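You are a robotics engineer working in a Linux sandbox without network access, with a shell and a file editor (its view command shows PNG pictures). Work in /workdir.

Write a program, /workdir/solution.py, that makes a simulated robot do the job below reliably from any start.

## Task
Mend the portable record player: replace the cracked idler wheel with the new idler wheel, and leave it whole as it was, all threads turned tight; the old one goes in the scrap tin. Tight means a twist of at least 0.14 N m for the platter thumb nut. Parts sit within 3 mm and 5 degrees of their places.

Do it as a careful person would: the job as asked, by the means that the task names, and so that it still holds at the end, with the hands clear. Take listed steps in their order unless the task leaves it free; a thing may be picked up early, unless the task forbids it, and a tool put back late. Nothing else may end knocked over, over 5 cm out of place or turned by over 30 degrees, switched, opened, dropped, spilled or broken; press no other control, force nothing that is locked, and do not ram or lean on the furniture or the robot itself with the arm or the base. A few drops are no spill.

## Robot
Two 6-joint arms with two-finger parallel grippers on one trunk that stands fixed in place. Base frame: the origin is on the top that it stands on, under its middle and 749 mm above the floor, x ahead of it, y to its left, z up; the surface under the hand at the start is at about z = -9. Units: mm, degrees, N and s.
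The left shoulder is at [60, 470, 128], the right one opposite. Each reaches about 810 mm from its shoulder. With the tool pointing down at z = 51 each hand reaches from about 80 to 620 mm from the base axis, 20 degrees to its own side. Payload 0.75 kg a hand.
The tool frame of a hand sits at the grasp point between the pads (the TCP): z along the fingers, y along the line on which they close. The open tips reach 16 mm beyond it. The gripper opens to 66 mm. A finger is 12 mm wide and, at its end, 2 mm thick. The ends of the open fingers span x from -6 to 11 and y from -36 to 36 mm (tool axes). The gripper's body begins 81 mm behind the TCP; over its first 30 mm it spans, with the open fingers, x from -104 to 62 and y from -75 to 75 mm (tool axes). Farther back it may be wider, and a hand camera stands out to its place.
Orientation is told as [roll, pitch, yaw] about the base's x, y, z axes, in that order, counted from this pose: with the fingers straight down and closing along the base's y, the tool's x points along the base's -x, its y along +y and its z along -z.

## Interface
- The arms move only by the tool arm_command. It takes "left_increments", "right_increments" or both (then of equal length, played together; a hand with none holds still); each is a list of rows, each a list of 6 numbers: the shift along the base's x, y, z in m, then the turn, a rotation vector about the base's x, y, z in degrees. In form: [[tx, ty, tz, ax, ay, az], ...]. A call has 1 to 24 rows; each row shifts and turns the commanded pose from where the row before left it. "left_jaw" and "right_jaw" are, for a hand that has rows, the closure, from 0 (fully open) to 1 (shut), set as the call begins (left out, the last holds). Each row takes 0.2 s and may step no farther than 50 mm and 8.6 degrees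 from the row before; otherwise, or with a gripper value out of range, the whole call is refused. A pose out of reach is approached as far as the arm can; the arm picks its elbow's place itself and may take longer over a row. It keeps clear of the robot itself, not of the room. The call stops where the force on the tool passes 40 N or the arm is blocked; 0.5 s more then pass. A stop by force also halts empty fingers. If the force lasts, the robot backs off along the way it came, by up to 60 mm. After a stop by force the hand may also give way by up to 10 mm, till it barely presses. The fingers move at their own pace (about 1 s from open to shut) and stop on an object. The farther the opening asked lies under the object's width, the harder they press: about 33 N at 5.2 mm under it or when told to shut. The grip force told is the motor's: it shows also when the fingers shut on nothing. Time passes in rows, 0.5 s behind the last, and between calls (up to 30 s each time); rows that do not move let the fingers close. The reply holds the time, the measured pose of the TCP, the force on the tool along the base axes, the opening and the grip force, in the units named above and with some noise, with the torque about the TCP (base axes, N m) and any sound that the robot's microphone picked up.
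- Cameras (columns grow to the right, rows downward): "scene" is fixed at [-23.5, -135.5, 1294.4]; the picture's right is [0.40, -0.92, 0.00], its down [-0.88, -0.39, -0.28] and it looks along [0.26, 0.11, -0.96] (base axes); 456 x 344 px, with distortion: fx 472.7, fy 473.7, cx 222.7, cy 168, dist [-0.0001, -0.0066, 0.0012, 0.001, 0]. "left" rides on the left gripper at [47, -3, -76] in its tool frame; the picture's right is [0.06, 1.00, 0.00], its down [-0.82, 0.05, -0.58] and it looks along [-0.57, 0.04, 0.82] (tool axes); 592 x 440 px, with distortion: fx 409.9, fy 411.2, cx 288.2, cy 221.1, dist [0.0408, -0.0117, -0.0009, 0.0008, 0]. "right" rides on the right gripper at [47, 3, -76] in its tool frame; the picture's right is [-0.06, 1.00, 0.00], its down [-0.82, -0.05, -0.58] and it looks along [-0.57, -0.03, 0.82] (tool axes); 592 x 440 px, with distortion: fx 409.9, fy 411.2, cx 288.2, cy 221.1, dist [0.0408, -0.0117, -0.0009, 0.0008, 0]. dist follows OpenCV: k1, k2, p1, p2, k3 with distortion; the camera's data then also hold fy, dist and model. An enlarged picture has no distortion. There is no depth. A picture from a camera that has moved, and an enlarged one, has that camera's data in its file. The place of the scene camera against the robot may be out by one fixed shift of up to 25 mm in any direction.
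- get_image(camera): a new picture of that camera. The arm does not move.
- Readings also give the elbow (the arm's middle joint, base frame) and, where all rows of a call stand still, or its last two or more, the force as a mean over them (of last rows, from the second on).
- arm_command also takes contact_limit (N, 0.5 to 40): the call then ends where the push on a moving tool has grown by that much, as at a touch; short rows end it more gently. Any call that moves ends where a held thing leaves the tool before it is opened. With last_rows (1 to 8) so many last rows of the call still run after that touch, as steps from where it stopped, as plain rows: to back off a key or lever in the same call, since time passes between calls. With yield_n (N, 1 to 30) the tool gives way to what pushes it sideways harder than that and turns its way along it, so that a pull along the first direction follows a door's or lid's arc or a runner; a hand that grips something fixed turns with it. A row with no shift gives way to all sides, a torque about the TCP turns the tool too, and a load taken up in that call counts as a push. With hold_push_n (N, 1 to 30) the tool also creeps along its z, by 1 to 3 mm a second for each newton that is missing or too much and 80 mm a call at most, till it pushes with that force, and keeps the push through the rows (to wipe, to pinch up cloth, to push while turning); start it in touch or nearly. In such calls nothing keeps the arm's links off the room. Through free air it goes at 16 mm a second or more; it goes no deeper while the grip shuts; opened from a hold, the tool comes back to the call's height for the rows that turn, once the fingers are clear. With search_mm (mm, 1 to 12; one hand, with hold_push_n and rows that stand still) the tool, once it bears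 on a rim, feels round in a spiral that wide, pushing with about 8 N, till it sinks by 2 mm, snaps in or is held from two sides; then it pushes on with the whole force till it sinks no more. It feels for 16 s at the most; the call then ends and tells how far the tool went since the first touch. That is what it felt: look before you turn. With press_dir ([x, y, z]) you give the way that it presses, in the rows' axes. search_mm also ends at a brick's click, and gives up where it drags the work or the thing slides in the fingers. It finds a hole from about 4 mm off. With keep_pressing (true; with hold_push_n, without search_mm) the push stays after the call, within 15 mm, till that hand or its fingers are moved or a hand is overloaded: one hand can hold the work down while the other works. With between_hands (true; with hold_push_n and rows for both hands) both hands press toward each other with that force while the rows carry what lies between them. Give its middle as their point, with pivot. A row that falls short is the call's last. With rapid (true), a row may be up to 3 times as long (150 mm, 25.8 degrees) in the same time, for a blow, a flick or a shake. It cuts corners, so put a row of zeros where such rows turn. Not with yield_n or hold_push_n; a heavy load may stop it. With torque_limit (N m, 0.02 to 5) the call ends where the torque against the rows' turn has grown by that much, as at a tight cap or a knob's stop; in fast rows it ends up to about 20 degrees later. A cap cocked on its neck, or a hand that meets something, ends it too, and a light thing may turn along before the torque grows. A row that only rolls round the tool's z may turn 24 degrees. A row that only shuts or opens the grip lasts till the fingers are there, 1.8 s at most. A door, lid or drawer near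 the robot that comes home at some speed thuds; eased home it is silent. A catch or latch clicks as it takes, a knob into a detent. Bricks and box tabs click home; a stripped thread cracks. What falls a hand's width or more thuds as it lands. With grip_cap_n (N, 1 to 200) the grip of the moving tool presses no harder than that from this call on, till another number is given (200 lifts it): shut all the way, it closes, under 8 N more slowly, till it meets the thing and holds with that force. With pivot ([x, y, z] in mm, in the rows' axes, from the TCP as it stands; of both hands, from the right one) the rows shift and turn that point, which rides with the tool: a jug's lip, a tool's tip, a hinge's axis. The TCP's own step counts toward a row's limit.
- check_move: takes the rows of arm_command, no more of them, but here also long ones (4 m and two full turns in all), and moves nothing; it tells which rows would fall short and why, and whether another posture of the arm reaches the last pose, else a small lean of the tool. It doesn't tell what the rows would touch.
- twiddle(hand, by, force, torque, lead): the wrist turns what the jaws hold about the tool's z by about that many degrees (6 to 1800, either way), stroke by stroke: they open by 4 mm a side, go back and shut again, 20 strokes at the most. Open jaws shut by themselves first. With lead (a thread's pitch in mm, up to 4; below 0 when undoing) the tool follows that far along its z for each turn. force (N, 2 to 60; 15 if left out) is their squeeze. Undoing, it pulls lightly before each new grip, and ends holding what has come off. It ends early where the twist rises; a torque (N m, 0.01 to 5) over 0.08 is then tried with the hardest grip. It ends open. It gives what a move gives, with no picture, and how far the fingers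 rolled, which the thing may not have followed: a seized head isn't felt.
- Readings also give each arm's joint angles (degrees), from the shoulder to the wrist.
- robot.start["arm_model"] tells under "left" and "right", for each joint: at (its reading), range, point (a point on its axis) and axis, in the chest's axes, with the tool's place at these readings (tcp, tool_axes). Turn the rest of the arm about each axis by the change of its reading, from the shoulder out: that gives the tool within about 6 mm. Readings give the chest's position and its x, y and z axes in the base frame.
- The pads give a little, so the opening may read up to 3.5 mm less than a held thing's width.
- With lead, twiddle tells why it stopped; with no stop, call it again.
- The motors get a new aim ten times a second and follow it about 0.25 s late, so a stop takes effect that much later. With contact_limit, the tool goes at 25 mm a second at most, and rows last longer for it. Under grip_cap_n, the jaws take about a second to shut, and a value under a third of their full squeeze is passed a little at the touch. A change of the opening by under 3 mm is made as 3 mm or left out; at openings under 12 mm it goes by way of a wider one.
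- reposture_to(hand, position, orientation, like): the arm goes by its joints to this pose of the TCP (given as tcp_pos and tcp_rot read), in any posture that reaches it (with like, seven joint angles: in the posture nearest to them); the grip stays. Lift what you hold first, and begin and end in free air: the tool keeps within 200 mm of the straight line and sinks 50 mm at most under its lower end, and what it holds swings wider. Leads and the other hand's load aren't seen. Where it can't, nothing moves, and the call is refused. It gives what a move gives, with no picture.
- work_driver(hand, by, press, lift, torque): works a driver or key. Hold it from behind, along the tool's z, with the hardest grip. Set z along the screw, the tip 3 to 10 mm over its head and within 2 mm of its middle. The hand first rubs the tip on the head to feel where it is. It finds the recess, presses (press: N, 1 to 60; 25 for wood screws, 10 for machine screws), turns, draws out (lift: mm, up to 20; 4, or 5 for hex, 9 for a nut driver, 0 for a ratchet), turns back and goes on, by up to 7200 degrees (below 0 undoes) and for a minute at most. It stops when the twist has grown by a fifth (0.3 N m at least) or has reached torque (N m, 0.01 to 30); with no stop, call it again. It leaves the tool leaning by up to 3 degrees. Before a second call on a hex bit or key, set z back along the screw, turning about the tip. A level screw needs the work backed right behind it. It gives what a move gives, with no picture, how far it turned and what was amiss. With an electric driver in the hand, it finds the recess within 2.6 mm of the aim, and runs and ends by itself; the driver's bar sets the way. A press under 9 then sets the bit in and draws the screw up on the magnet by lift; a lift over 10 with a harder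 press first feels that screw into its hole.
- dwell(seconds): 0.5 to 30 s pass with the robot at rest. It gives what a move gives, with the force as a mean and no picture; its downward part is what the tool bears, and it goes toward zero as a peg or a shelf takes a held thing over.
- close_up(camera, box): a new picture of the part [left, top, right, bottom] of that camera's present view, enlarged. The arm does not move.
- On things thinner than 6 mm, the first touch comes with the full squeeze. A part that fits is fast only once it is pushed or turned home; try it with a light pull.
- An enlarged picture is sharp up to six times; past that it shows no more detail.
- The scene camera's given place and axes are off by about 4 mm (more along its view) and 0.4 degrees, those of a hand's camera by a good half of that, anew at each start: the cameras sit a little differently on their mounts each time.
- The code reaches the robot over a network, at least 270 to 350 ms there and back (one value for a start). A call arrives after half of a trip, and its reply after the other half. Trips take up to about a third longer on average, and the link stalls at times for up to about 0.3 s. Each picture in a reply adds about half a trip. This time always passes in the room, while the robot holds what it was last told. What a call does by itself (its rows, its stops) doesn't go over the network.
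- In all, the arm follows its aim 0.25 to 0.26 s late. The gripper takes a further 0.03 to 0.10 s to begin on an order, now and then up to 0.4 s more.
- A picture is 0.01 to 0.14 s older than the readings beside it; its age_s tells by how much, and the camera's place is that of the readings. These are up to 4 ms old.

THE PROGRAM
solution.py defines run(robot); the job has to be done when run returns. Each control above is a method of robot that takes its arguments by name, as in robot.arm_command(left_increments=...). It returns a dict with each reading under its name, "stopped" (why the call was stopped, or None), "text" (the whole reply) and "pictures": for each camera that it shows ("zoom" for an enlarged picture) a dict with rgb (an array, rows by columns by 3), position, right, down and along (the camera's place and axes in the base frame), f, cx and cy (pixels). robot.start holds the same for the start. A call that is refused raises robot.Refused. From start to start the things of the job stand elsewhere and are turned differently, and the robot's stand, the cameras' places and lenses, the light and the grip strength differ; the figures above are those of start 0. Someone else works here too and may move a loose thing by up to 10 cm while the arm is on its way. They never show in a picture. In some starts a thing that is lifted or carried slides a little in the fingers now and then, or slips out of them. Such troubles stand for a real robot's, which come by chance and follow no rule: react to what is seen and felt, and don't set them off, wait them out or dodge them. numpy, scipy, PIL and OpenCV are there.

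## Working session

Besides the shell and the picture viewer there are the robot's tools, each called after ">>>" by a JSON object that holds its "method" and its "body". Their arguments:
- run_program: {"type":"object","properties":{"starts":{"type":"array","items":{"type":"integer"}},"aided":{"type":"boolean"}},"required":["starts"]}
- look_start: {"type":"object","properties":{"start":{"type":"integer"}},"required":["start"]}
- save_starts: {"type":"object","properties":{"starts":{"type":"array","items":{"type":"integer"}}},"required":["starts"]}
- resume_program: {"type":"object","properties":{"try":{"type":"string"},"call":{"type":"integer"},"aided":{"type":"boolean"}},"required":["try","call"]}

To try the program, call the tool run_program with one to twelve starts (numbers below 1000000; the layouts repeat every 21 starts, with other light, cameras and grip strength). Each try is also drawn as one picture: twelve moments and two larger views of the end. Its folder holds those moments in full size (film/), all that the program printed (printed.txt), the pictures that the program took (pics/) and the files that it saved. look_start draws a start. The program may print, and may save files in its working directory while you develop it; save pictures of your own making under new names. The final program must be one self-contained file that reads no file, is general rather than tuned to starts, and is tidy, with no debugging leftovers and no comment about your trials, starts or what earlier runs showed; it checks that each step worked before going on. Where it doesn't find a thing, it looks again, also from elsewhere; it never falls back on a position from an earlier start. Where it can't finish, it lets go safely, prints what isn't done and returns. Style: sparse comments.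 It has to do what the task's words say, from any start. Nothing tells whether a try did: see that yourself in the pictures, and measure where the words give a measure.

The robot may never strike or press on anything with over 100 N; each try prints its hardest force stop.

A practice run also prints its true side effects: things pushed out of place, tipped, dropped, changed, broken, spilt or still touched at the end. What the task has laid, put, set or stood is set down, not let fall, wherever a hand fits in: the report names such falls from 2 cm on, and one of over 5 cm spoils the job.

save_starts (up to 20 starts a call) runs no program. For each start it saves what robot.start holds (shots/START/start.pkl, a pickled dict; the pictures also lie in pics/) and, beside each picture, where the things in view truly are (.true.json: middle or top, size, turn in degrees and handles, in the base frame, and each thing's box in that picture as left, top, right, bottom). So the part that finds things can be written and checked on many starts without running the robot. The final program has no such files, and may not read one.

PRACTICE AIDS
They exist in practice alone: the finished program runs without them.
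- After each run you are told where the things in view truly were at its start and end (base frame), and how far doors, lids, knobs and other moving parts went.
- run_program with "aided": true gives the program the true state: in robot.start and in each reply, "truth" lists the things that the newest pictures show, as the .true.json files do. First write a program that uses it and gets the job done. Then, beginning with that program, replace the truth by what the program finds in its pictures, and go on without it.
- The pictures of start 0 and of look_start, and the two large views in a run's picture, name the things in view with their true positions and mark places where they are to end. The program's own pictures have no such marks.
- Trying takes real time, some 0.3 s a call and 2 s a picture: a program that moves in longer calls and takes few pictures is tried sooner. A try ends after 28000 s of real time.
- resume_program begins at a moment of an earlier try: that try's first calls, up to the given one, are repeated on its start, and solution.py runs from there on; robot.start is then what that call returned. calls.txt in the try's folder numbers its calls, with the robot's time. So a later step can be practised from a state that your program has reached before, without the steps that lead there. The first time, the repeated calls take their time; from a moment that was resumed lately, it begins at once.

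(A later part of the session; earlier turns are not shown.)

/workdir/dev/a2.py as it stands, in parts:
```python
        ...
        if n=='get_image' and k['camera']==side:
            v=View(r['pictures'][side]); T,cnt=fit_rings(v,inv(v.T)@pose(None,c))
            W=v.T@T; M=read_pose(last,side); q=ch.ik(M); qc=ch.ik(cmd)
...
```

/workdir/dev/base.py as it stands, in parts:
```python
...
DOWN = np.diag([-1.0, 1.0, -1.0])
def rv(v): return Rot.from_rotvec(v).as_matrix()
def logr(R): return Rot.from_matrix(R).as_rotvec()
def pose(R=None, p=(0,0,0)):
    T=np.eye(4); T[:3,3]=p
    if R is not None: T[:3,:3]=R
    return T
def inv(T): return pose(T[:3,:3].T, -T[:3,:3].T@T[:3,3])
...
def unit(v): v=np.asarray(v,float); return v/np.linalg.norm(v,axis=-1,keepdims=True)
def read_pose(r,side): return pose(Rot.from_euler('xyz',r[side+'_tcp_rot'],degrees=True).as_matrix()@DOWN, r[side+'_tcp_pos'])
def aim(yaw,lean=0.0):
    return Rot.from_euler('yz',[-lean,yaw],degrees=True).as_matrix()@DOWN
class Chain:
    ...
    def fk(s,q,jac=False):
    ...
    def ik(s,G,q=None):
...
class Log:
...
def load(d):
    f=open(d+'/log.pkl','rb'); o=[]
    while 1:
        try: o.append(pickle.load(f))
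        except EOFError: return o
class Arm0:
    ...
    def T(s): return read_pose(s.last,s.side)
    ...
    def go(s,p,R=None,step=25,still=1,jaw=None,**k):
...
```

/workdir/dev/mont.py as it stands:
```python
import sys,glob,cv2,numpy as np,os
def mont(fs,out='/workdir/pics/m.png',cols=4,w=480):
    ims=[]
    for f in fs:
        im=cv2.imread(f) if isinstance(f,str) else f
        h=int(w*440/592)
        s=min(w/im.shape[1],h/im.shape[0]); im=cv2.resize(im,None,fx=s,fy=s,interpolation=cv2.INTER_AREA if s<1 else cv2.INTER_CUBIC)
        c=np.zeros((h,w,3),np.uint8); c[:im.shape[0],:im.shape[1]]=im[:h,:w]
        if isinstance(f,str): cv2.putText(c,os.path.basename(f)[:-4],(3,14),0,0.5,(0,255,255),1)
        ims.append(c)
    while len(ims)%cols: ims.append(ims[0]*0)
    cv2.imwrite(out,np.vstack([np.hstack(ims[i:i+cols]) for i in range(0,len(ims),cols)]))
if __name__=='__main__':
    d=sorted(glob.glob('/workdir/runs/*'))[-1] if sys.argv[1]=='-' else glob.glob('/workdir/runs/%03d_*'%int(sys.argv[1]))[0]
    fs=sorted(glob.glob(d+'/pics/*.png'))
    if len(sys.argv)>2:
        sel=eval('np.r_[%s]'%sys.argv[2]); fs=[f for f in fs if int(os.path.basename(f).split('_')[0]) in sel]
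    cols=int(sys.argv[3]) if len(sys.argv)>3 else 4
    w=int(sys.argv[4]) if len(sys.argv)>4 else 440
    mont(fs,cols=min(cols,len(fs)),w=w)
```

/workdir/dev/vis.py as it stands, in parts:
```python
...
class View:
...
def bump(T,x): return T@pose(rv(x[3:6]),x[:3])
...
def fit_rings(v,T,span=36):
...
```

```bash
cd /workdir/dev; cat > a4.py <<'E'
exec(open('base.py').read()); exec(open('vis.py').read())
np.set_printoptions(precision=2,suppress=True,linewidth=200)
import matplotlib
E
python3 a4.py; cat > a4.py <<'E'
exec(open('base.py').read()); exec(open('vis.py').read())
np.set_printoptions(precision=2,suppress=True,linewidth=200)
for d in ('006_start10','006_start3'):
  lg=load('../runs/'+d); st=lg[0][2]
  for side in ('left','right'):
    ch=Chain(st,side); dR=np.eye(3); dp=np.zeros(3); D=[]
    for n,k,r in lg:
        if n=='arm_command' and side+'_increments' in k:
            if 'out of reach' in r['text']: print([l for l in r['text'].split('\n') if 'reach' in l]); break
            for row in k[side+'_increments']:
                dR=rv(np.radians(row[3:]))@dR; dp=dp+np.array(row[:3])*1000
            q=ch.ik(read_pose(r,side)); J=ch.fk(q,True)[1]
            tau=-J.T@np.r_[np.array(r[side+'_ft_force'])/1000,r[side+'_ft_torque']]
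            D.append((dR,dp,q,tau,J))
    if len(D)<8: continue
    tau=np.array([x[3] for x in D])
    def err(p):
        return np.degrees([ch.ik(pose(x[0]@rv(np.radians(p[3:6]))@DOWN,x[1]+p[:3]+st[side+'_tcp_pos']),x[2])-x[2] for x in D])
    def res(p): return (err(p)-tau*p[6:12]).ravel()
    s=least_squares(res,np.zeros(12),diff_step=1e-2,x_scale=1,jac=lambda p:np.array([(res(p+.1*e)-res(p-.1*e))/.2 for e in np.eye(12)]).T,max_nfev=4)
    print(d,side,st[side+'_tcp_rot'],s.x[:6],'deg/Nm',s.x[6:],'rms',s.fun.reshape(-1,6).std(0))
    e=err(s.x); print('   err range',e.min(0),e.max(0),'\n   tau',tau.min(0),tau.max(0))
    if d=='006_start10' and side=='left':
        Q=np.degrees([x[2] for x in D])
        for i in range(1,len(D)): print((Q[i]-Q[i-1]).round(1),e[i],tau[i])
E
python3 a4.py
```

```text
006_start10 left [0.7, 0.4, -0.1] [ 0.13  1.04 -0.97 -0.5   0.79  0.17] deg/Nm [ 0.19 -0.14  0.08  0.31 -0.06  1.46] rms [0.16 0.81 0.72 0.32 0.56 0.2 ]
   err range [-0.52 -1.53 -1.57 -0.72 -1.29 -0.64] [0.37 1.4  1.78 0.88 0.56 0.48] 
   tau [-0.64 -3.93 -6.27 -0.51 -4.35 -0.07] [1.06 2.44 5.89 0.22 4.55 0.08]
[-10.8   1.9  -7.2   5.2  10.9 -37.3] [-0.02  0.49  0.05 -0.22 -0.46 -0.17] [-0.64 -1.93 -5.04  0.02 -2.99 -0.05]
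[-16.2 -15.6  30.2  20.9 -18.3 -36.1] [ 0.07 -1.26  0.94 -0.27 -1.13 -0.33] [ 1.06  0.38  4.58 -0.51  2.76 -0.01]
[ 25.5  25.2 -48.  -24.8  32.1  77.5] [-0.02  0.71 -0.46  0.18  0.17  0.19] [ 0.13 -2.66 -5.74  0.04 -3.84  0.07]
[-15.7 -30.6  43.2  12.6 -25.5 -50.4] [ 0.23 -1.13  1.08 -0.55 -1.09 -0.04] [ 0.29  0.44  4.59 -0.35  2.7   0.02]
[ 22.9  31.8 -46.  -14.5  25.8  92.6] [-0.37  0.19  0.75  0.88 -1.29  0.33] [ 0.44 -2.62 -5.89  0.22 -4.22 -0.  ]
[ -2.9 -16.6  27.9  -1.3 -16.3 -30.5] [-0.52 -1.52  1.07  0.55 -0.91 -0.56] [-0.63  0.57  5.16 -0.15  3.53 -0.04]
[ -5.3 -26.4  27.2   3.9 -16.4 -23.5] [-0.14 -0.73  1.16  0.19 -1.2   0.09] [-0.27  0.45  4.51 -0.13  2.47  0.03]
[ -1.9 -13.3  10.2  -0.7   0.1   1.8] [-0.47 -0.66  1.78  0.25 -1.27 -0.11] [-0.16  0.59  4.22 -0.08  2.38  0.01]
[ -3.1  50.  -57.7   1.2  31.7 -30.4] [ 0.37  0.47  0.58 -0.59 -0.86  0.01] [ 0.24 -2.   -5.57  0.12 -3.78 -0.03]
[ -1.1  -0.4  11.2   5.5 -16.   -6.5] [ 0.14 -1.53  0.51 -0.34 -0.93  0.02] [ 0.05  1.06  5.68 -0.26  4.04 -0.03]
[  9.2   2.6 -12.   -7.1  14.4  53.2] [-0.14  0.92 -0.31  0.41 -0.3   0.14] [ 0.42 -1.15 -3.49  0.14 -2.5   0.02]
[-15.4 -17.1  23.5   8.  -13.4 -51.7] [-0.01 -1.37  1.04 -0.48 -1.09 -0.03] [ 0.26  0.65  4.92 -0.22  3.18 -0.01]
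[ 23.6   7.2  -0.3 -18.9  -9.9  82.6] [-0.25  0.9  -0.28  0.52 -0.67  0.24] [ 0.61 -1.56 -4.9  -0.23 -2.82  0.  ]
[ -4.2  -2.1   6.9   3.2 -10.  -23. ] [-0.49 -1.35  0.74  0.88 -1.02 -0.64] [-0.62  0.19  4.68  0.11  3.08  0.04]
[-16.7 -25.9  15.3  13.9   8.1 -41. ] [-0.01 -0.81  1.12  0.   -0.51  0.15] [-0.19  0.34  4.34 -0.37  3.11 -0.02]
[  9.6  38.  -37.9  -5.7  14.5  16.7] [ 0.15  1.23 -1.26  0.01  0.52  0.19] [ 0.23 -2.11 -5.49  0.14 -3.47  0.06]
[ 0.2  4.8 -2.1 -0.  -2.   0.1] [ 0.01  1.22 -1.2   0.02 -0.14  0.03] [ 0.32 -2.14 -5.82  0.11 -4.35  0.05]
[ 0.   0.8 -1.3  0.   0.   0. ] [-0.    1.22 -1.19  0.02  0.36  0.03] [-0.02 -2.76 -6.27  0.   -4.08  0.01]
[-0.   0.7 -1.1 -0.   0.4  0. ] [ 0.    1.3  -1.35  0.02  0.44  0.04] [-0.06 -2.6  -6.09 -0.06 -4.04 -0.02]
[ 0.   0.7 -1.1 -0.   0.4  0. ] [-0.    1.4  -1.57  0.02  0.56  0.03] [-0.18 -2.68 -6.22 -0.05 -4.16  0.02]
[ 0.   0.1  0.3 -0.  -0.1  0. ] [-0.01  0.49 -0.57  0.02  0.07  0.01] [-0.07  2.44  3.74 -0.07  1.97  0.02]
[-0.   0.1  1.  -0.  -0.4 -0. ] [-0.01 -0.39 -0.24  0.02 -0.08  0.01] [ 0.5   1.43  4.42  0.08  3.1  -0.  ]
[-0.  -0.1  1.5 -0.  -0.8 -0. ] [-0.01 -1.08 -0.51  0.03  0.18  0.02] [ 0.13  1.39  5.89 -0.08  4.43  0.04]
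[-0.1  0.   0.1  0.  -0.  -0.1] [-0.29 -1.1  -0.63  0.05  0.23 -0.26] [-0.22  1.06  5.16 -0.2   3.98 -0.07]
[-0.5 -0.1  0.1  0.  -0.  -0.5] [-0.15 -1.01 -0.79  0.05  0.29 -0.12] [-0.3  -0.29  2.44 -0.18  2.31 -0.03]
[-0.3  0.1 -0.1  0.   0.  -0.2] [-0.18 -1.04 -0.72  0.06  0.26 -0.26] [-0.49 -0.72  1.91 -0.23  2.19 -0.01]
[ 0.1 -0.   0.1 -0.  -0.   0. ] [ 0.05 -1.02 -0.76  0.04  0.27  0.08] [ 0.12 -1.06  1.55  0.04  2.04  0.01]
[ 0.3  0.  -0.  -0.  -0.   0.3] [ 0.14 -1.06 -0.71  0.03  0.26  0.17] [ 0.46 -2.12 -0.81  0.18  0.55  0.05]
[ 0.4  0.  -0.  -0.   0.   0.4] [ 0.09 -1.07 -0.65  0.02  0.22  0.12] [ 0.49 -1.35  0.72  0.16  1.49  0.05]
[ 0.  -0.  -0.1 -0.   0.4  0.1] [ 0.04 -1.03 -1.11  0.03  0.43  0.08] [ 0.36 -3.93 -2.99  0.12 -0.4   0.02]
[ 0.1  0.1 -0.8 -0.   0.9  0.1] [-0.01 -1.09 -0.87  0.03  0.15  0.01] [ 0.29 -3.77 -3.15  0.14 -0.66  0.03]
[ 0.  -0.1 -0.5  0.   0.4  0. ] [-0.03 -0.95 -0.97  0.03  0.31 -0.  ] [ 0.34 -3.03 -2.81  0.11 -0.73  0.05]
[ 0.   0.  -0.1  0.  -0.   0. ] [-0.04 -0.99 -0.3   0.03 -0.22 -0.02] [0.33 0.73 3.85 0.04 2.91 0.02]
[ 0.  -0.   0.2  0.  -0.5 -0. ] [-0.04 -0.98  0.07  0.03 -0.3  -0.02] [ 0.02  1.67  5.42 -0.08  3.88  0.04]
[-0.   0.1  1.2 -0.  -0.9 -0. ] [-0.04 -1.04 -0.53  0.03  0.05 -0.01] [0.45 1.13 5.85 0.08 4.53 0.05]
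[ -0.    0.1  -0.3   0.3   0.6 -20. ] [ 0.08 -0.76 -0.84 -0.45  0.07  0.12] [-0.18 -2.56 -1.9  -0.08 -0.23 -0.05]
[ -0.   -0.1  -1.1  -0.1   1.  -19.9] [ 0.23 -0.44 -0.2  -0.72 -0.47  0.15] [ 0.33 -0.47 -0.27  0.2  -0.03 -0.02]
[ 0.   0.  -0.1  0.  -0.1 19.5] [ 0.07 -0.73  0.33 -0.38 -0.79  0.48] [-0.08  0.77  2.36  0.03  1.59 -0.02]
[ 0.   0.1  1.1 -0.4 -1.4 20.1] [-0.03 -1.12 -0.19  0.22  0.    0.28] [0.41 1.52 5.43 0.08 3.93 0.08]
[ 0.1 -0.2  0.8 -0.2 -0.6 20.2] [-0.2  -1.27 -0.33  0.53 -0.14 -0.  ] [-0.17  1.1   5.87 -0.03  4.55  0.04]
[ -0.1   0.   -0.4   0.5   0.6 -20.1] [-0.11 -0.93 -0.61 -0.07 -0.07  0.12] [-0.36 -0.99  0.88 -0.09  1.11 -0.01]
[-0.2 -9.3  7.   0.   1.5 -0.1] [-0.01 -0.97 -0.32 -0.08  0.38  0.23] [-0.09  1.06  5.42 -0.04  4.29  0.04]
[-42.1 -41.7  43.   -0.1   1.8  -4.1] [-0.08 -0.27  1.46 -0.1  -1.21  0.06] [-0.28  0.04  3.79 -0.26  2.74 -0.02]
006_start10 right [-0.4, 0.6, -0.1] [ 0.91 -0.27 -5.11  0.11  0.91 -0.36] deg/Nm [ 0.02 -0.04  0.07 -0.31 -0.    3.29] rms [0.26 0.87 0.53 0.37 0.46 0.25]
   err range [-0.45 -1.44 -1.35 -0.74 -1.47 -0.46] [0.71 1.01 1.18 1.06 0.46 0.54] 
   tau [-1.35 -3.24 -5.49 -0.5  -4.23 -0.05] [1.18 2.52 5.45 0.89 3.91 0.05]
006_start3 left [0.8, 0.4, 0.0] [ 1.72 -0.26  0.76 -0.36  0.71  0.25] deg/Nm [-0.18 -0.03  0.1   0.01 -0.09  1.48] rms [0.27 0.74 0.25 0.42 0.29 0.2 ]
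   err range [-0.71 -1.54 -1.14 -1.04 -1.13 -0.62] [0.41 0.93 0.9  0.81 0.33 0.4 ] 
   tau [-0.81 -3.34 -5.01 -0.51 -3.89 -0.07] [1.13 1.37 4.94 0.24 3.49 0.05]
['right hand out of reach, approached as far as the arm can: row 2 (row 2: the arm is stretched; short by 8.0 mm and 0.0 degrees)']
006_start3 right [-0.5, 0.3, 0.0] [-0.76 -2.71 -1.56  0.45  0.52 -0.33] deg/Nm [ 0.18  0.06  0.13  0.   -0.05 -1.5 ] rms [0.22 0.93 0.39 0.27 0.32 0.23]
   err range [-0.62 -2.06 -1.66 -0.61 -0.9  -0.4 ] [0.33 0.65 0.89 0.34 1.02 0.4 ] 
   tau [-1.46 -3.62 -5.13 -0.35 -4.5  -0.04] [1.14 2.09 4.52 0.51 3.63 0.05]Traceback (most recent call last):
  File "/workdir/dev/a4.py", line 3, in <module>
    import matplotlib
ModuleNotFoundError: No module named 'matplotlib'
```

```bash
cd /workdir/dev; cat > e3.py <<'E'
def run(robot):
    robot=Log(robot)
    np.set_printoptions(precision=2,suppress=True,linewidth=200)
    side='left'; ch=Chain(robot.start,side)
    Arm0(robot,'right').go([300,-400,220],aim(20))
    L=Arm0(robot,side); L.show=lambda:0
    G=pose(aim(-52),[340,110,190]); q=ch.ik(G)
    r=robot.reposture_to(hand=side,position=list(G[:3,3]),orientation=[0,0,-52],like=list(np.insert(np.degrees(q),2,0)))
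    print(r['text']); L.cmd=G; L.last=r
    f=open('o.txt','w')
    qp=[q]
    def rep(tag):
        qm=ch.ik(L.T); print(tag.ljust(10),'mv',np.degrees(qm-qp[0]),'err',np.degrees(q-qm),(L.T[:3,3]-L.cmd[:3,3]).round(1),L.last['left_ft_force'],file=f); qp[0]=qm
    rep('re')
    for j,st,n in((0,.15,4),(1,.4,8),(2,.3,7),(4,.4,3)):
        for s in [4]+[1]*2+[-1]*n+[1]*n+[-6]:
            q=q.copy(); q[j]+=np.radians(s*st); G=ch.fk(q); L.go(G[:3,3],G[:3,:3],still=0); rep('%d %.2f'%(j,s*st))
    f.close()
E
cat base.py e3.py > ../solution.py
```

```text
(no output)
```

>>> {"method": "run_program", "body": {"starts": [0], "aided": true}}

```text
start 0: the program ran to its end; ended at 67 s after 62 calls; force stops 0; side effects: none; picture: runs/007_start0/film.png
truly, at the start (base frame, mm): portable record player middle [334.0, 89.0, 54.0], turned -100.0 degrees; new idler wheel middle [281.0, -180.0, 12.0], turned -95.0 degrees; turntable platter middle [348.0, 122.0, 83.0], turned -100.0 degrees; platter thumb nut middle [348.0, 122.0, 106.0], turned -100.0 degrees; phono scrap top [369.0, -198.0, 4.0], turned -89.0 degrees; record player project board middle [356.0, 56.0, 2.0], turned -94.0 degrees; scrap tin middle [369.0, -198.0, 11.0], turned -89.0 degrees; record player leaflet middle [625.0, 39.0, 124.0], turned -94.0 degrees
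truly, at the end (base frame, mm): portable record player middle [334.0, 89.0, 54.0], turned -100.0 degrees; new idler wheel middle [281.0, -180.0, 12.0], turned -95.0 degrees; turntable platter middle [348.0, 122.0, 83.0], turned -100.0 degrees; platter thumb nut middle [348.0, 122.0, 106.0], turned -100.0 degrees; phono scrap top [369.0, -198.0, 4.0], turned -89.0 degrees; record player project board middle [356.0, 56.0, 2.0], turned -94.0 degrees; record player leaflet middle [625.0, 39.0, 124.0], turned -94.0 degrees; scrap tin middle [369.0, -198.0, 11.0], turned -89.0 degrees
 3.5 cmd [300.0, -400.0, 220.0] [300.2, -400.8, 223.4] [1.1, 0.8, 20.0] [10.9, 4.4, 5.9] [-0.08, 0.3, -0.04] 66.0 0.0 None
t: 5.2
left_tcp_pos: [340.8, 111.0, 187.8]
left_tcp_rot: [0.0, 0.3, -51.4]
left_ft_force: [2.6, -1.9, 5.0]
left_ft_torque: [0.24, 0.07, -0.01]
left_opening: 66.0
left_grip_force: 0.0
left_joint angles: [51.9, 19.6, 0.0, 70.9, 0.0, 89.8, 0.5]
left_elbow: [157.0, 346.0, 391.0]
right_tcp_pos: [300.2, -400.9, 223.4]
right_tcp_rot: [1.1, 0.8, 20.0]
right_ft_force: [11.0, 3.8, 5.2]
right_ft_torque: [-0.11, 0.33, -0.01]
right_opening: 66.0
right_grip_force: 0.0
right_joint angles: [15.3, -20.0, 0.0, 111.4, 1.0, 89.5, -4.7]
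right_elbow: [14.9, -482.0, 430.1]
chest position: [0.1, -0.0, 128.0]
chest axes: [[1.0, 0.0, 0.0], [0.0, 1.0, 0.0], [0.0, 0.0, 1.0]]
```

```bash
cd /workdir; cat $(ls -d runs/* | tail -1)/o.txt | tr -s ' '
```

```text
re mv [-0.16 0.17 0.17 0. -0.03 0.44] err [ 0.16 -0.17 -0.17 -0. 0.03 -0.44] [ 0.8 1. -2.2] [2.6, -1.9, 5.0]
0 0.60 mv [ 0.51 -0.02 0.27 -0. -0.24 -0.29] err [ 0.24 -0.14 -0.43 -0. 0.28 -0.16] [ 1.3 1.5 -3.4] [2.5, -3.0, 5.2]
0 0.15 mv [ 0.22 -0.01 -0. 0. 0.01 0.02] err [ 0.18 -0.13 -0.43 -0. 0.26 -0.17] [ 0.8 1.2 -3.3] [-2.3, 3.1, 0.5]
0 0.15 mv [ 0.06 -0. 0. -0. -0. -0.04] err [ 0.27 -0.13 -0.43 -0. 0.26 -0.13] [ 1.4 1.7 -3.3] [-1.6, 1.9, 3.1]
0 -0.15 mv [ 0.08 0.11 -0.11 0. 0.1 -0.02] err [ 0.04 -0.24 -0.32 -0. 0.16 -0.11] [ 0. 0.4 -3.6] [1.8, -2.8, 4.5]
0 -0.15 mv [-0.05 -0.01 0.04 -0. -0.03 -0.15] err [-0.06 -0.23 -0.36 -0. 0.19 0.04] [-0.6 0. -3.7] [0.5, -1.4, 3.6]
0 -0.15 mv [-0.16 -0.04 0.06 -0. -0.02 -0.16] err [-0.05 -0.19 -0.42 0. 0.21 0.2 ] [-0.7 0.2 -3.7] [-0.5, -1.3, 3.5]
0 -0.15 mv [-0.06 0. -0. 0. 0. 0.14] err [-0.14 -0.19 -0.42 -0. 0.21 0.06] [-1.2 -0.2 -3.7] [0.2, 0.3, 3.5]
0 0.15 mv [-0. 0.08 -0. 0. 0.03 -0. ] err [ 0.01 -0.27 -0.41 -0. 0.18 0.06] [-0.3 0.5 -4.3] [-5.9, 6.4, -2.4]
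0 0.15 mv [ 0.01 0.02 -0.01 0. -0.01 0.01] err [ 0.15 -0.29 -0.41 -0. 0.19 0.05] [ 0.7 1.1 -4.4] [-1.8, 3.9, -0.3]
0 0.15 mv [ 0.05 0.01 -0.04 0. 0.03 0.05] err [ 0.25 -0.3 -0.37 -0. 0.17 0. ] [ 1.3 1.5 -4.3] [-1.2, 2.6, 1.0]
0 0.15 mv [ 0.18 0.01 -0.03 -0. 0.02 -0.02] err [ 0.22 -0.31 -0.33 -0. 0.14 0.02] [ 1.2 1.4 -4.2] [-2.1, 3.2, -0.5]
0 -0.90 mv [-0.57 0.01 0.04 -0. -0.05 -0.07] err [-0.11 -0.32 -0.37 -0. 0.19 0.09] [-0.9 -0.3 -4.5] [-2.5, 3.1, 0.0]
1 1.60 mv [-0.01 1.36 0.12 -0.1 -0.09 -0.01] err [-0.1 -0.08 -0.5 0.1 0.28 0.1 ] [-0.9 0.3 -3.2] [-2.9, 3.3, 0.8]
1 0.40 mv [-0.02 0.62 -0. -0. 0.18 -0.02] err [-0.09 -0.3 -0.49 0.1 0.1 0.11] [-1.1 0.8 -4.9] [-5.4, 5.8, -1.3]
1 0.40 mv [ 0.02 0.14 0.01 0. -0.05 0.02] err [-0.11 -0.04 -0.51 0.1 0.15 0.09] [-1.2 0.7 -2.9] [-1.9, 2.4, 2.5]
1 -0.40 mv [-0.03 0.03 0.06 -0. 0.11 -0.03] err [-0.08 -0.47 -0.57 0.1 0.04 0.12] [-1.3 1.1 -6.6] [-8.7, 11.4, -5.2]
1 -0.40 mv [ 0.01 0.05 -0.12 0. -0.13 0.01] err [-0.1 -0.92 -0.44 0.1 0.17 0.1 ] [-0.6 0. -9.6] [3.4, -5.2, 4.5]
1 -0.40 mv [-0.01 -0.05 0.08 0. 0.07 0.09] err [-0.09 -1.27 -0.53 0.09 0.1 0.01] [ -0.6 0.2 -12.8] [-1.6, 3.7, -3.2]
1 -0.40 mv [-0. -0.04 -0.01 0. 0.15 -0. ] err [-0.08 -1.63 -0.51 0.09 -0.06 0.02] [ -0.7 0.3 -15.6] [0.4, -2.1, -1.1]
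1 -0.40 mv [-0.02 -0. 0.01 -0. -0. -0.02] err [-0.07 -2.03 -0.52 0.1 -0.05 0.03] [ -0.4 0.1 -18.8] [1.7, -1.8, -2.1]
1 -0.40 mv [ 0.02 -0.04 -0.13 0.1 0.07 0.02] err [-0.09 -2.39 -0.39 -0.01 -0.12 0.01] [ -0.4 -0.7 -21. ] [7.2, -9.5, 0.7]
1 -0.40 mv [-0.07 -0.3 -0.04 -0. 0.04 -0.07] err [-0.02 -2.49 -0.35 -0. -0.17 0.08] [ 0.2 -0.6 -21.6] [6.6, -8.3, -0.3]
1 -0.40 mv [-0. -0.32 0.07 -0.1 -0.05 -0. ] err [-0.02 -2.57 -0.41 0.1 -0.12 0.08] [ 0.6 -0.4 -22.6] [1.1, -1.1, -6.1]
1 0.40 mv [ 0.01 -0.12 -0.06 0.1 -0.22 0.01] err [-0.03 -2.05 -0.35 -0. 0.11 0.07] [ 0.5 -1.1 -18.2] [4.1, -5.8, -1.6]
1 0.40 mv [ 0.01 -0.01 0.04 0. -0.03 0.01] err [-0.04 -1.64 -0.39 -0. 0.13 0.06] [ 0.1 -0.7 -15.1] [3.9, -5.9, 1.1]
1 0.40 mv [-0.01 -0.02 0.03 -0. -0.01 -0.01] err [-0.04 -1.22 -0.42 -0. 0.14 0.06] [ -0.2 -0.3 -11.9] [2.2, -2.9, 0.3]
1 0.40 mv [ 0.01 0.04 -0.03 -0.1 -0.02 0.01] err [-0.05 -0.87 -0.39 0.1 0.16 0.05] [-0.1 0. -8.9] [0.4, 1.3, -1.0]
1 0.40 mv [ 0. -0.1 0.15 0. 0.14 -0. ] err [-0.05 -0.37 -0.54 0.1 0.01 0.05] [-1. 1.2 -5.7] [-5.2, 5.9, -2.3]
1 0.40 mv [ 0. 0.03 -0.04 -0. -0.1 0. ] err [-0.05 -0. -0.51 0.1 0.11 0.05] [-1. 1.1 -2.6] [-0.3, -0.5, 4.4]
1 0.40 mv [-0.01 0.57 -0.1 0. 0.03 -0.01] err [-0.04 -0.17 -0.41 0.1 0.08 0.06] [-0.7 0.9 -3.4] [-2.5, 3.9, -0.1]
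1 0.40 mv [ 0.01 0.49 0.02 0. -0.01 0.01] err [-0.05 -0.26 -0.43 0.1 0.09 0.05] [-0.7 0.8 -4.2] [-4.1, 5.5, -1.4]
1 -2.40 mv [-0. -0.23 0. 0.1 0.02 -0. ] err [-0.05 -2.43 -0.43 -0. 0.06 0.05] [ 0.2 -0.9 -21.6] [4.6, -7.0, -2.3]
2 1.20 mv [-0.01 -0.07 0.45 0.1 0.02 -0.02] err [-0.03 -2.36 0.32 -0.1 0.04 0.07] [ 1.5 -3. -17.1] [9.2, -11.7, 2.3]
2 0.30 mv [ 0.02 -0.05 0.75 0. -0.1 0.02] err [-0.05 -2.32 -0.13 -0.1 0.14 0.05] [ 0.5 -1.9 -18.9] [9.3, -12.6, 2.3]
2 0.30 mv [-0.05 -0.02 0.11 -0. 0.01 -0.05] err [-0.01 -2.3 0.06 -0.1 0.13 0.09] [ 1.2 -2.2 -17.8] [9.0, -12.6, 2.0]
2 -0.30 mv [-0.01 -0.05 0.08 -0. 0.07 -0.01] err [-0. -2.25 -0.32 -0.1 0.07 0.1 ] [ 0.2 -0.8 -19.3] [2.4, -4.2, -2.2]
2 -0.30 mv [ 0.03 0.03 -0.07 -0.2 0.24 0.03] err [-0.03 -2.28 -0.55 0.1 -0.18 0.07] [ -0.5 0.7 -20.7] [2.5, -1.9, -3.1]
2 -0.30 mv [ 0.03 -0.01 -0.09 0. -0.1 0.03] err [-0.07 -2.26 -0.76 0.09 -0.08 0.03] [ -0.9 0.9 -21.7] [-0.4, 1.5, -5.9]
2 -0.30 mv [-0.04 -0.04 -0.57 0.1 0.11 -0.04] err [-0.02 -2.22 -0.49 -0. -0.19 0.08] [ -0.5 0.3 -20.1] [2.1, -2.9, -2.4]
2 -0.30 mv [-0.05 0.04 -0.22 -0. 0.08 -0.05] err [ 0.03 -2.26 -0.57 0. -0.27 0.13] [ -0.5 1. -20.8] [0.5, -0.7, -4.9]
2 -0.30 mv [ 0.02 -0.05 -0.42 0. -0.03 0.02] err [ 0.01 -2.22 -0.45 -0. -0.24 0.11] [ -0.2 0.4 -19.9] [0.5, -1.6, -3.0]
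2 -0.30 mv [ 0.01 0.06 -0.17 0. 0.11 0.01] err [-0. -2.28 -0.58 -0. -0.35 0.1 ] [ -0.7 0.9 -21.1] [-0.5, 0.8, -4.9]
2 0.30 mv [-0.02 -0.06 0.06 -0. -0.4 -0.02] err [ 0.02 -2.22 -0.34 -0. 0.05 0.12] [ 0.7 -0.7 -19.4] [6.5, -7.6, -0.6]
2 0.30 mv [ 0. 0. 0.07 0. -0.07 -0. ] err [ 0.02 -2.22 -0.11 -0. 0.13 0.12] [ 1.3 -1.5 -18.2] [10.2, -13.4, 3.2]
2 0.30 mv [0.03 0.08 0.25 0. 0.17 0.03] err [-0.02 -2.3 -0.06 -0. -0.04 0.08] [ 0.9 -1.4 -18.6] [10.1, -14.0, 4.2]
2 0.30 mv [ 0. -0.03 0.06 0. -0.04 0. ] err [-0.02 -2.27 0.18 -0. -0. 0.08] [ 1.5 -2.1 -17.1] [7.5, -9.6, 0.8]
2 0.30 mv [-0.02 0.01 0.56 -0. -0.07 -0.02] err [ 0.01 -2.28 -0.08 -0. 0.06 0.11] [ 1.1 -1.4 -18.5] [7.8, -8.5, 1.0]
2 0.30 mv [ 0.01 -0.01 0.11 0. -0. 0.01] err [-0. -2.28 0.11 -0. 0.07 0.1 ] [ 1.5 -1.9 -17.4] [9.3, -12.5, 1.0]
2 0.30 mv [ 0.01 -0.1 0.3 0. 0.1 0.01] err [-0.01 -2.18 0.11 -0. -0.03 0.09] [ 1.2 -1.6 -16.6] [7.2, -9.7, 0.4]
2 -1.80 mv [-0. 0.05 -1.13 -0. 0.18 -0. ] err [-0. -2.22 -0.57 -0. -0.21 0.1 ] [ -0.5 0.6 -20.6] [1.5, -2.3, -3.0]
4 1.60 mv [ 0. -0.03 -0.01 -0.1 1.25 0. ] err [-0.01 -2.19 -0.56 0.1 0.15 0.1 ] [ 0.5 -0.2 -20.1] [-0.5, 2.1, -6.1]
4 0.40 mv [-0.06 0.06 -0.16 0.1 0.6 -0.05] err [ 0.05 -2.25 -0.39 0. -0.05 0.15] [ 0.6 -0.1 -19.6] [-0.3, 0.0, -5.4]
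4 0.40 mv [-0. -0.03 0.04 -0. 0.09 -0. ] err [ 0.05 -2.22 -0.43 0. 0.25 0.15] [ 1.1 -0.8 -19.6] [2.0, -3.4, -4.1]
4 -0.40 mv [-0. -0. -0.05 0. 0.06 0. ] err [ 0.05 -2.21 -0.38 0. -0.21 0.15] [ 0.3 0.3 -19.2] [-1.5, 1.3, -5.7]
4 -0.40 mv [ 0.01 0.03 -0.04 0.1 -0.19 0.01] err [ 0.04 -2.24 -0.34 -0.1 -0.41 0.14] [ -0.4 0.5 -19.3] [3.5, -5.6, -0.8]
4 -0.40 mv [ 0.03 -0.01 0.01 -0.1 -0.4 0.03] err [ 0.01 -2.23 -0.36 -0. -0.41 0.11] [ -0.3 0.6 -19.3] [3.5, -5.1, -1.4]
4 0.40 mv [ 0. -0.04 0.06 0. -0.21 0. ] err [ 0.01 -2.19 -0.41 -0. 0.2 0.11] [ 0.8 -0.9 -19.4] [8.9, -10.8, 2.0]
4 0.40 mv [ 0. 0.01 -0.01 0. 0.2 0. ] err [ 0.01 -2.2 -0.4 -0. 0.41 0.11] [ 1.3 -1.5 -19.4] [5.5, -7.1, -1.7]
4 0.40 mv [-0. -0.04 0. -0. 0.13 -0. ] err [ 0.01 -2.17 -0.41 -0. 0.67 0.11] [ 1.8 -2.2 -19.2] [10.6, -11.8, 1.9]
4 -2.40 mv [ 0.01 0.04 -0.04 0. -1.2 0.01] err [ 0. -2.21 -0.37 -0. -0.52 0.1 ] [ -0.7 0.9 -19.4] [1.9, -2.8, -3.7]
```

```bash
cd /workdir/dev; cat > arm.py <<'E'
np.set_printoptions(precision=2,suppress=True,linewidth=200)
class Arm:
    def __init__(s,robot,side):
        s.robot=robot; s.side=side; s.ch=Chain(robot.start,side); s.q=s.ch.q0.copy()
        s.X0=inv(s.ch.T0)@View(robot.start['pictures'][side]).T
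        s.X=s.X0.copy(); s.off=np.zeros(6); s.qc=None; s.last=robot.start
        s.edge=np.radians([[-.15,-2.4,-.55,-.3,-.42,-.15],[.2,-.2,.1,.3,.42,.15]])
        s.obs=[]; s.synced=False; s.sg=1 if side=='left' else -1
    def get(s,k): return s.last[s.side+'_'+k]
    def take(s,r):
        s.last=r; s.q=s.ch.ik(read_pose(r,s.side),s.q); return r
    @property
    def T(s): return s.ch.fk(s.q+s.off)
    def ik(s,G,q=None): return s.ch.ik(G,(s.q if q is None else q)+s.off)-s.off
    def bearing(s,p): return np.degrees(np.arctan2(p[1]-s.ch.pt[1][1],p[0]-s.ch.pt[1][0]))
    def jump(s,G):
        q=s.ik(G); C=s.ch.fk(q)
        s.take(s.robot.reposture_to(hand=s.side,position=list(C[:3,3]),orientation=list(Rot.from_matrix(C[:3,:3]@DOWN).as_euler('xyz',degrees=True)),like=list(np.insert(np.degrees(q),2,0))))
        s.qc=q; s.synced=True
    def show(s,tag,G=None):
        e='' if G is None else 'err %s %s'%((s.T[:3,3]-G[:3,3]).round(1),np.degrees(logr(s.T[:3,:3]@G[:3,:3].T)).round(1))
        print(s.side[0],tag,s.last['t'],s.T[:3,3].round(1),e,'qe',np.degrees(s.qc-s.q),s.get('ft_force'),s.get('ft_torque')[2],s.get('opening'),s.get('grip_force'),s.last['stopped'] or '')
    def move(s,G,step=25,jaw=None,still=0,**k):
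        T=s.T; d=G[:3,3]-T[:3,3]; w=logr(G[:3,:3]@T[:3,:3].T)
        n=int(max(1,np.ceil(np.linalg.norm(d)/step),np.ceil(np.degrees(np.linalg.norm(w))/6)))
        Q=[s.q]
        for i in range(1,n+1): Q.append(s.ik(pose(rv(w*i/n)@T[:3,:3],T[:3,3]+d*i/n),Q[-1]))
        e=s.qc-s.q; C=[]; ref=s.q.copy(); way=np.zeros(6)
        for i in range(1,n+1):
            dq=Q[i]-ref; mv=np.abs(dq)>np.radians(.04)
            new=np.where(mv,np.where(dq>0,s.edge[1],s.edge[0]),e); way=np.where(mv,np.where(way*dq>0,way+dq,dq),way)
            if np.abs(new-e).max()>np.radians(1): C.append(ref+e+.85*(new-e))
            ref=np.where(mv,Q[i],ref); e=new; C.append(ref+e)
        rows=[]; A=s.ch.fk(s.qc)
        for c in C:
            B=s.ch.fk(c); rows.append(list(np.r_[(B[:3,3]-A[:3,3])/1000,np.degrees(logr(B[:3,:3]@A[:3,:3].T))])); A=B
        rows+=[[0]*6]*still
        if jaw is not None: k[s.side+'_jaw']=jaw
        while rows:
            r=s.take(s.robot.arm_command(**{s.side+'_increments':rows[:24]},**k)); rows=rows[24:]
            if r['stopped'] or 'out of reach' in r['text']:
                s.lost(); s.show('STOP',G); return r
        s.qc=C[-1]
        for j in range(6):
            if abs(way[j])>np.radians(.5):
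                i=int(way[j]>0)
                if s.synced: s.edge[i,j]+=.4*(s.qc[j]-s.q[j]-s.edge[i,j])
                else: s.qc[j]=s.q[j]+s.edge[i,j]
        s.show('mv',G); return r
    def lost(s): s.qc=s.q.copy(); s.synced=False
    def settle(s,G,tol=.5,n=5):
        for i in range(n):
            e=s.T[:3,3]-G[:3,3]
            if np.hypot(*e[:2])<tol and abs(e[2])<3*tol: break
            s.move(G)
    def jaw(s,width,n=5,**k):
        s.take(s.robot.arm_command(**{s.side+'_increments':[[0]*6]*n,s.side+'_jaw':1-width/66},**k)); s.show('jaw')
    def look(s,box=None):
        r=s.robot.get_image(camera=s.side) if box is None else s.robot.close_up(camera=s.side,box=[int(b) for b in box])
        v=View(list(r['pictures'].values())[0]); v.q=s.ch.ik(v.T@inv(s.X0),s.q); v.T=s.ch.fk(v.q+s.off)@s.X; v.truth={t['name']:t for t in r.get('truth',[])}
        return v
    def calibrate(s,c):
        def res(p):
            X=bump(s.X0,np.r_[p[6:9],np.radians(p[9:12])]); r=[]
            for q,T in s.obs:
                W=s.ch.fk(q+np.radians(p[:6]))@X@T; r.append(np.r_[(W[:3,3]-c-p[12:])/.3,np.degrees(W[:2,2])/.05])
            return np.r_[np.ravel(r),p[:6]/[1.2,.5,.5,2.5,2.5,2],p[6:9]/1.5,p[9:12]/.2,p[12:]/30]
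        o=least_squares(res,np.zeros(15),loss='soft_l1'); p=o.x
        s.off=np.radians(p[:6]); s.X=bump(s.X0,np.r_[p[6:9],np.radians(p[9:12])]); print('cal',p,o.cost)
        return c+p[12:]
    def save(s): return {k:v for k,v in s.__dict__.items() if k!='robot'}
E
cat > e4.py <<'E'
def run(robot):
    robot=Log(robot)
    L=Arm(robot,'left'); R=Arm(robot,'right')
    tr={t['name']:t for t in robot.start['truth']}
    c=np.array(tr['turntable platter']['centre'])
    R.jump(pose(aim(20),[300,-330,240]))
    yaw=L.bearing(c); first=True
    for dy,ln,dist in((0,0,170),(50,10,130),(0,25,130),(-50,10,130),(0,0,100)):
        Rm=aim(yaw+dy,ln); G=pose(Rm,c-Rm@unit([-40,0,76])*dist)
        L.jump(G) if first else L.move(G,still=2); first=False
        v=L.look(); T,n=fit_rings(v,inv(v.T)@pose(None,c)); L.obs.append((v.q,T)); c=L.calibrate(c)
    up=np.array([0,0,1.]); Rm=aim(yaw)
    top=c+up*31
    L.move(pose(Rm,top+up*25),jaw=1-44/66); L.settle(pose(Rm,top+up*22))
    L.move(pose(Rm,top+up*5),step=5); L.settle(pose(Rm,top+up*5))
    L.look()
    r=L.take(robot.twiddle(hand='left',by=-1800,force=20,lead=-1.0)); print(r['text']); L.lost()
    v=L.look(); print(v.truth['platter thumb nut'])
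    robot.close_up(camera='scene',box=[150,100,230,160])
    pickle.dump((L.save(),R.save(),c),open('state.pkl','wb'))
E
cat base.py vis.py arm.py e4.py > ../solution.py
```

```text
(no output)
```

>>> {"method": "run_program", "body": {"starts": [0], "aided": true}}

```text
start 0: the program crashed; ended at 104 s after 27 calls; force stops 0; side effects: none; picture: runs/008_start0/film.png
truly, at the start (base frame, mm): portable record player middle [334.0, 89.0, 54.0], turned -100.0 degrees; new idler wheel middle [281.0, -180.0, 12.0], turned -95.0 degrees; turntable platter middle [348.0, 122.0, 83.0], turned -100.0 degrees; platter thumb nut middle [348.0, 122.0, 106.0], turned -100.0 degrees; phono scrap top [369.0, -198.0, 4.0], turned -89.0 degrees; record player project board middle [356.0, 56.0, 2.0], turned -94.0 degrees; scrap tin middle [369.0, -198.0, 11.0], turned -89.0 degrees; record player leaflet middle [625.0, 39.0, 124.0], turned -94.0 degrees
truly, at the end (base frame, mm): portable record player middle [334.0, 89.0, 54.0], turned -100.0 degrees; new idler wheel middle [281.0, -180.0, 12.0], turned -95.0 degrees; turntable platter middle [348.0, 122.0, 83.0], turned -100.0 degrees; platter thumb nut middle [348.0, 122.0, 107.0], turned -67.0 degrees; phono scrap top [369.0, -198.0, 4.0], turned -89.0 degrees; record player project board middle [356.0, 56.0, 2.0], turned -94.0 degrees; scrap tin middle [369.0, -198.0, 11.0], turned -89.0 degrees; record player leaflet middle [625.0, 39.0, 124.0], turned -94.0 degrees
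.1  0.3] qe [-0.04 -2.18  0.26  0.4  -0.34 -0.39] [5.4, -6.1, -0.2] -0.06 44.1 0.1 
l mv 27.3 [338.  125.3 135.7] err [0.9 0.3 0. ] [ 0.2 -0.1  0.3] qe [-0.04 -2.18  0.26  0.4  -0.34 -0.39] [6.3, -6.4, 0.2] -0.01 44.1 0.0 
l mv 29.1 [337.6 124.4 117.6] err [ 0.5 -0.5 -1.1] [-0.   0.   0.3] qe [-0.05 -0.32  0.12  0.2  -0.03 -0.31] [2.3, -1.7, 5.6] 0.03 44.1 0.0 
l mv 30.3 [336.3 125.3 116.9] err [-0.9  0.4 -1.8] [0.2 0.4 0.3] qe [-0.05 -2.24 -0.02  0.06  0.13 -0.27] [8.7, -11.2, 1.1] 0.01 44.1 0.0 
l mv 31.4 [339.1 124.6 119.6] err [ 2.  -0.3  0.9] [-0.1 -0.2 -0.2] qe [ 0.03 -2.17 -0.49 -0.09 -0.14  0.21] [-1.2, 2.6, -6.5] 0.04 44.1 0.0 
l mv 32.4 [337.5 124.5 119. ] err [ 0.4 -0.4  0.3] [ 0.  -0.1  0.3] qe [ 0.21 -2.15  0.27  0.3  -0.2   0.06] [9.3, -10.4, 2.0] -0.03 44.1 0.1 
l mv 33.4 [336.2 123.9 118.8] err [-0.9 -1.1  0.1] [ 0.1 -0.   0.1] qe [ 0.03 -2.17  0.27  0.29 -0.28 -0.37] [8.0, -9.5, 1.2] 0.01 44.1 0.0 
l mv 34.4 [336.1 124.1 118.5] err [-1.  -0.9 -0.2] [ 0.1  0.  -0.2] qe [-0.27 -2.15  0.18  0.27 -0.21 -0.05] [8.1, -11.2, 1.5] 0.03 44.1 0.1 
t: 103.2
left_tcp_pos: [342.5, 113.3, 121.5]
left_tcp_rot: [0.2, 4.2, 123.9]
left_ft_force: [0.0, 0.0, -0.2]
left_mean force: [0.23, -0.35, 0.45]
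left_ft_torque: [-0.19, -0.03, 0.01]
left_opening: 39.0
left_grip_force: 0.0
left_joint angles: [51.3, 18.1, 0.0, 86.3, 0.6, 71.4, 175.0]
left_elbow: [152.8, 353.0, 394.9]
right_tcp_pos: [301.7, -328.3, 232.2]
right_tcp_rot: [-0.3, 1.7, 19.8]
right_ft_force: [2.6, 1.7, 3.4]
right_mean force: [3.21, 1.41, 3.14]
right_ft_torque: [-0.09, 0.26, 0.0]
right_opening: 66.0
right_grip_force: 0.0
right_joint angles: [30.4, -13.8, 0.0, 104.1, 0.0, 91.5, 10.6]
right_elbow: [48.0, -477.1, 434.1]
chest position: [0.1, -0.0, 128.0]
chest axes: [[1.0, 0.0, 0.0], [0.0, 1.0, 0.0], [0.0, 0.0, 1.0]]
fingers rolled: -403.0
strokes: 7
{'name': 'platter thumb nut', 'centre': [348.0, 122.0, 107.0], 'size': [26.0, 26.0, 14.0], 'yaw': -67.0, 'tilt': 0, 'foot_top_z': [100.0, 114.0]}
Traceback (most recent call last):
  File "solution.py", line 219, in run
    pickle.dump((L.save(),R.save(),c),open('state.pkl','wb'))
    ~~~~~~~~~~~^^^^^^^^^^^^^^^^^^^^^^^^^^^^^^^^^^^^^^^^^^^^^^
_pickle.PicklingError: Can't pickle <class '<run_path>.Chain'>: import of module '<run_path>' failed
```

```bash
cd /workdir; cat $(ls -d runs/* | tail -1)/printed.txt | tr -s ' ' | head -30; python3 dev/mont.py - 14:60 3 592
```

```text
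cal [-0.03 0.09 0.08 -0.42 3.49 0.03 0.01 0.02 0. 0.01 0. 0. -6.82 4.1 -2.37] 0.8012374279875354
l mv 7.6 [261.7 126.7 182.4] err [ 0.1 0.1 -1. ] [ 0.1 0.1 -0.1] qe [ 0.23 -0.3 0.04 -0.32 -0.37 0.27] [-0.8, 3.6, 2.2] -0.06 66.0 0.0 
cal [-0.04 0.53 0.09 -0.68 3.02 -3.34 0.4 -1.01 -0.91 0.02 0.07 0.06 -2.1 -2.48 -2.82] 2.828067941199631
l mv 11.5 [273. 203.4 161.7] err [-0.1 0. 5.2] [-0.8 -0.5 0. ] qe [-0.09 -1.59 0.12 0.13 -0.35 -0.06] [5.1, -8.7, 2.9] 0.0 66.0 0.0 
cal [-0.01 0.19 0.56 -0.72 2.87 -3.46 0.13 0.06 -3.01 0.05 0.05 0.05 -1.61 0.99 2.08] 4.0375967282571334
l mv 15.5 [351. 205.2 181.7] err [-0.8 2.3 -1. ] [ 0.4 0.3 -0. ] qe [-0. -0.21 -0.74 -0.17 0.05 -0.05] [-10.1, 7.1, -4.5] 0.1 66.0 0.1 
cal [ 0. 0.09 0.57 -0.71 2.88 -3.5 0.26 0.1 -3.21 0.11 0.08 0.08 -0.33 0.33 0.55] 6.913252693384603
l mv 19.7 [307.7 161.3 168.6] err [ 0.2 0.5 -0.4] [ 0.2 0.1 -0.4] qe [ 0.27 -0.32 -0.57 -0.22 0.12 0.62] [-6.5, 9.5, -5.4] -0.01 66.0 0.1 
cal [-0. 0.07 0.31 -0.71 3.16 -3.51 0.28 0.66 -3.84 0.12 0.09 0.08 -0.01 -0. 2.27] 7.9248963850315475
l mv 22.0 [336.1 125.1 138.2] err [-1. 0.2 -0.5] [-0.1 -0.3 0. ] qe [ 0.13 0. -1.11 -0.06 0.08 0.15] [-7.6, 10.2, -1.3] -0.01 44.1 0.2 
l mv 23.0 [337.6 123.7 136.1] err [ 0.5 -1.2 0.4] [-0.1 -0.2 -0.1] qe [-0.16 -0.24 -0.61 0.31 -0.09 -0.08] [-5.9, 7.5, -0.9] -0.01 44.1 0.1 
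l mv 24.2 [336.8 124.6 135.9] err [-0.4 -0.4 0.2] [-0. 0.2 -0.1] qe [-0.07 -2.12 0.2 0.07 0.08 0.06] [8.1, -10.1, -0.1] -0.03 44.1 0.1 
l mv 25.2 [337.9 125.3 135.7] err [0.8 0.3 0. ] [ 0.2 -0.1 0.2] qe [-0.04 -2.17 0.24 -0.07 -0.33 0.16] [9.3, -10.4, 1.4] -0.01 44.1 0.0 
l mv 26.2 [338. 125.3 135.7] err [0.9 0.3 0. ] [ 0.2 -0.1 0.3] qe [-0.04 -2.18 0.26 0.4 -0.34 -0.39] [5.4, -6.1, -0.2] -0.06 44.1 0.1 
l mv 27.3 [338. 125.3 135.7] err [0.9 0.3 0. ] [ 0.2 -0.1 0.3] qe [-0.04 -2.18 0.26 0.4 -0.34 -0.39] [6.3, -6.4, 0.2] -0.01 44.1 0.0 
l mv 29.1 [337.6 124.4 117.6] err [ 0.5 -0.5 -1.1] [-0. 0. 0.3] qe [-0.05 -0.32 0.12 0.2 -0.03 -0.31] [2.3, -1.7, 5.6] 0.03 44.1 0.0 
l mv 30.3 [336.3 125.3 116.9] err [-0.9 0.4 -1.8] [0.2 0.4 0.3] qe [-0.05 -2.24 -0.02 0.06 0.13 -0.27] [8.7, -11.2, 1.1] 0.01 44.1 0.0 
l mv 31.4 [339.1 124.6 119.6] err [ 2. -0.3 0.9] [-0.1 -0.2 -0.2] qe [ 0.03 -2.17 -0.49 -0.09 -0.14 0.21] [-1.2, 2.6, -6.5] 0.04 44.1 0.0 
l mv 32.4 [337.5 124.5 119. ] err [ 0.4 -0.4 0.3] [ 0. -0.1 0.3] qe [ 0.21 -2.15 0.27 0.3 -0.2 0.06] [9.3, -10.4, 2.0] -0.03 44.1 0.1 
l mv 33.4 [336.2 123.9 118.8] err [-0.9 -1.1 0.1] [ 0.1 -0. 0.1] qe [ 0.03 -2.17 0.27 0.29 -0.28 -0.37] [8.0, -9.5, 1.2] 0.01 44.1 0.0 
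l mv 34.4 [336.1 124.1 118.5] err [-1. -0.9 -0.2] [ 0.1 0. -0.2] qe [-0.27 -2.15 0.18 0.27 -0.21 -0.05] [8.1, -11.2, 1.5] 0.03 44.1 0.1 
t: 103.2
left_tcp_pos: [342.5, 113.3, 121.5]
left_tcp_rot: [0.2, 4.2, 123.9]
left_ft_force: [0.0, 0.0, -0.2]
left_mean force: [0.23, -0.35, 0.45]
left_ft_torque: [-0.19, -0.03, 0.01]
left_opening: 39.0
left_grip_force: 0.0
left_joint angles: [51.3, 18.1, 0.0, 86.3, 0.6, 71.4, 175.0]
```

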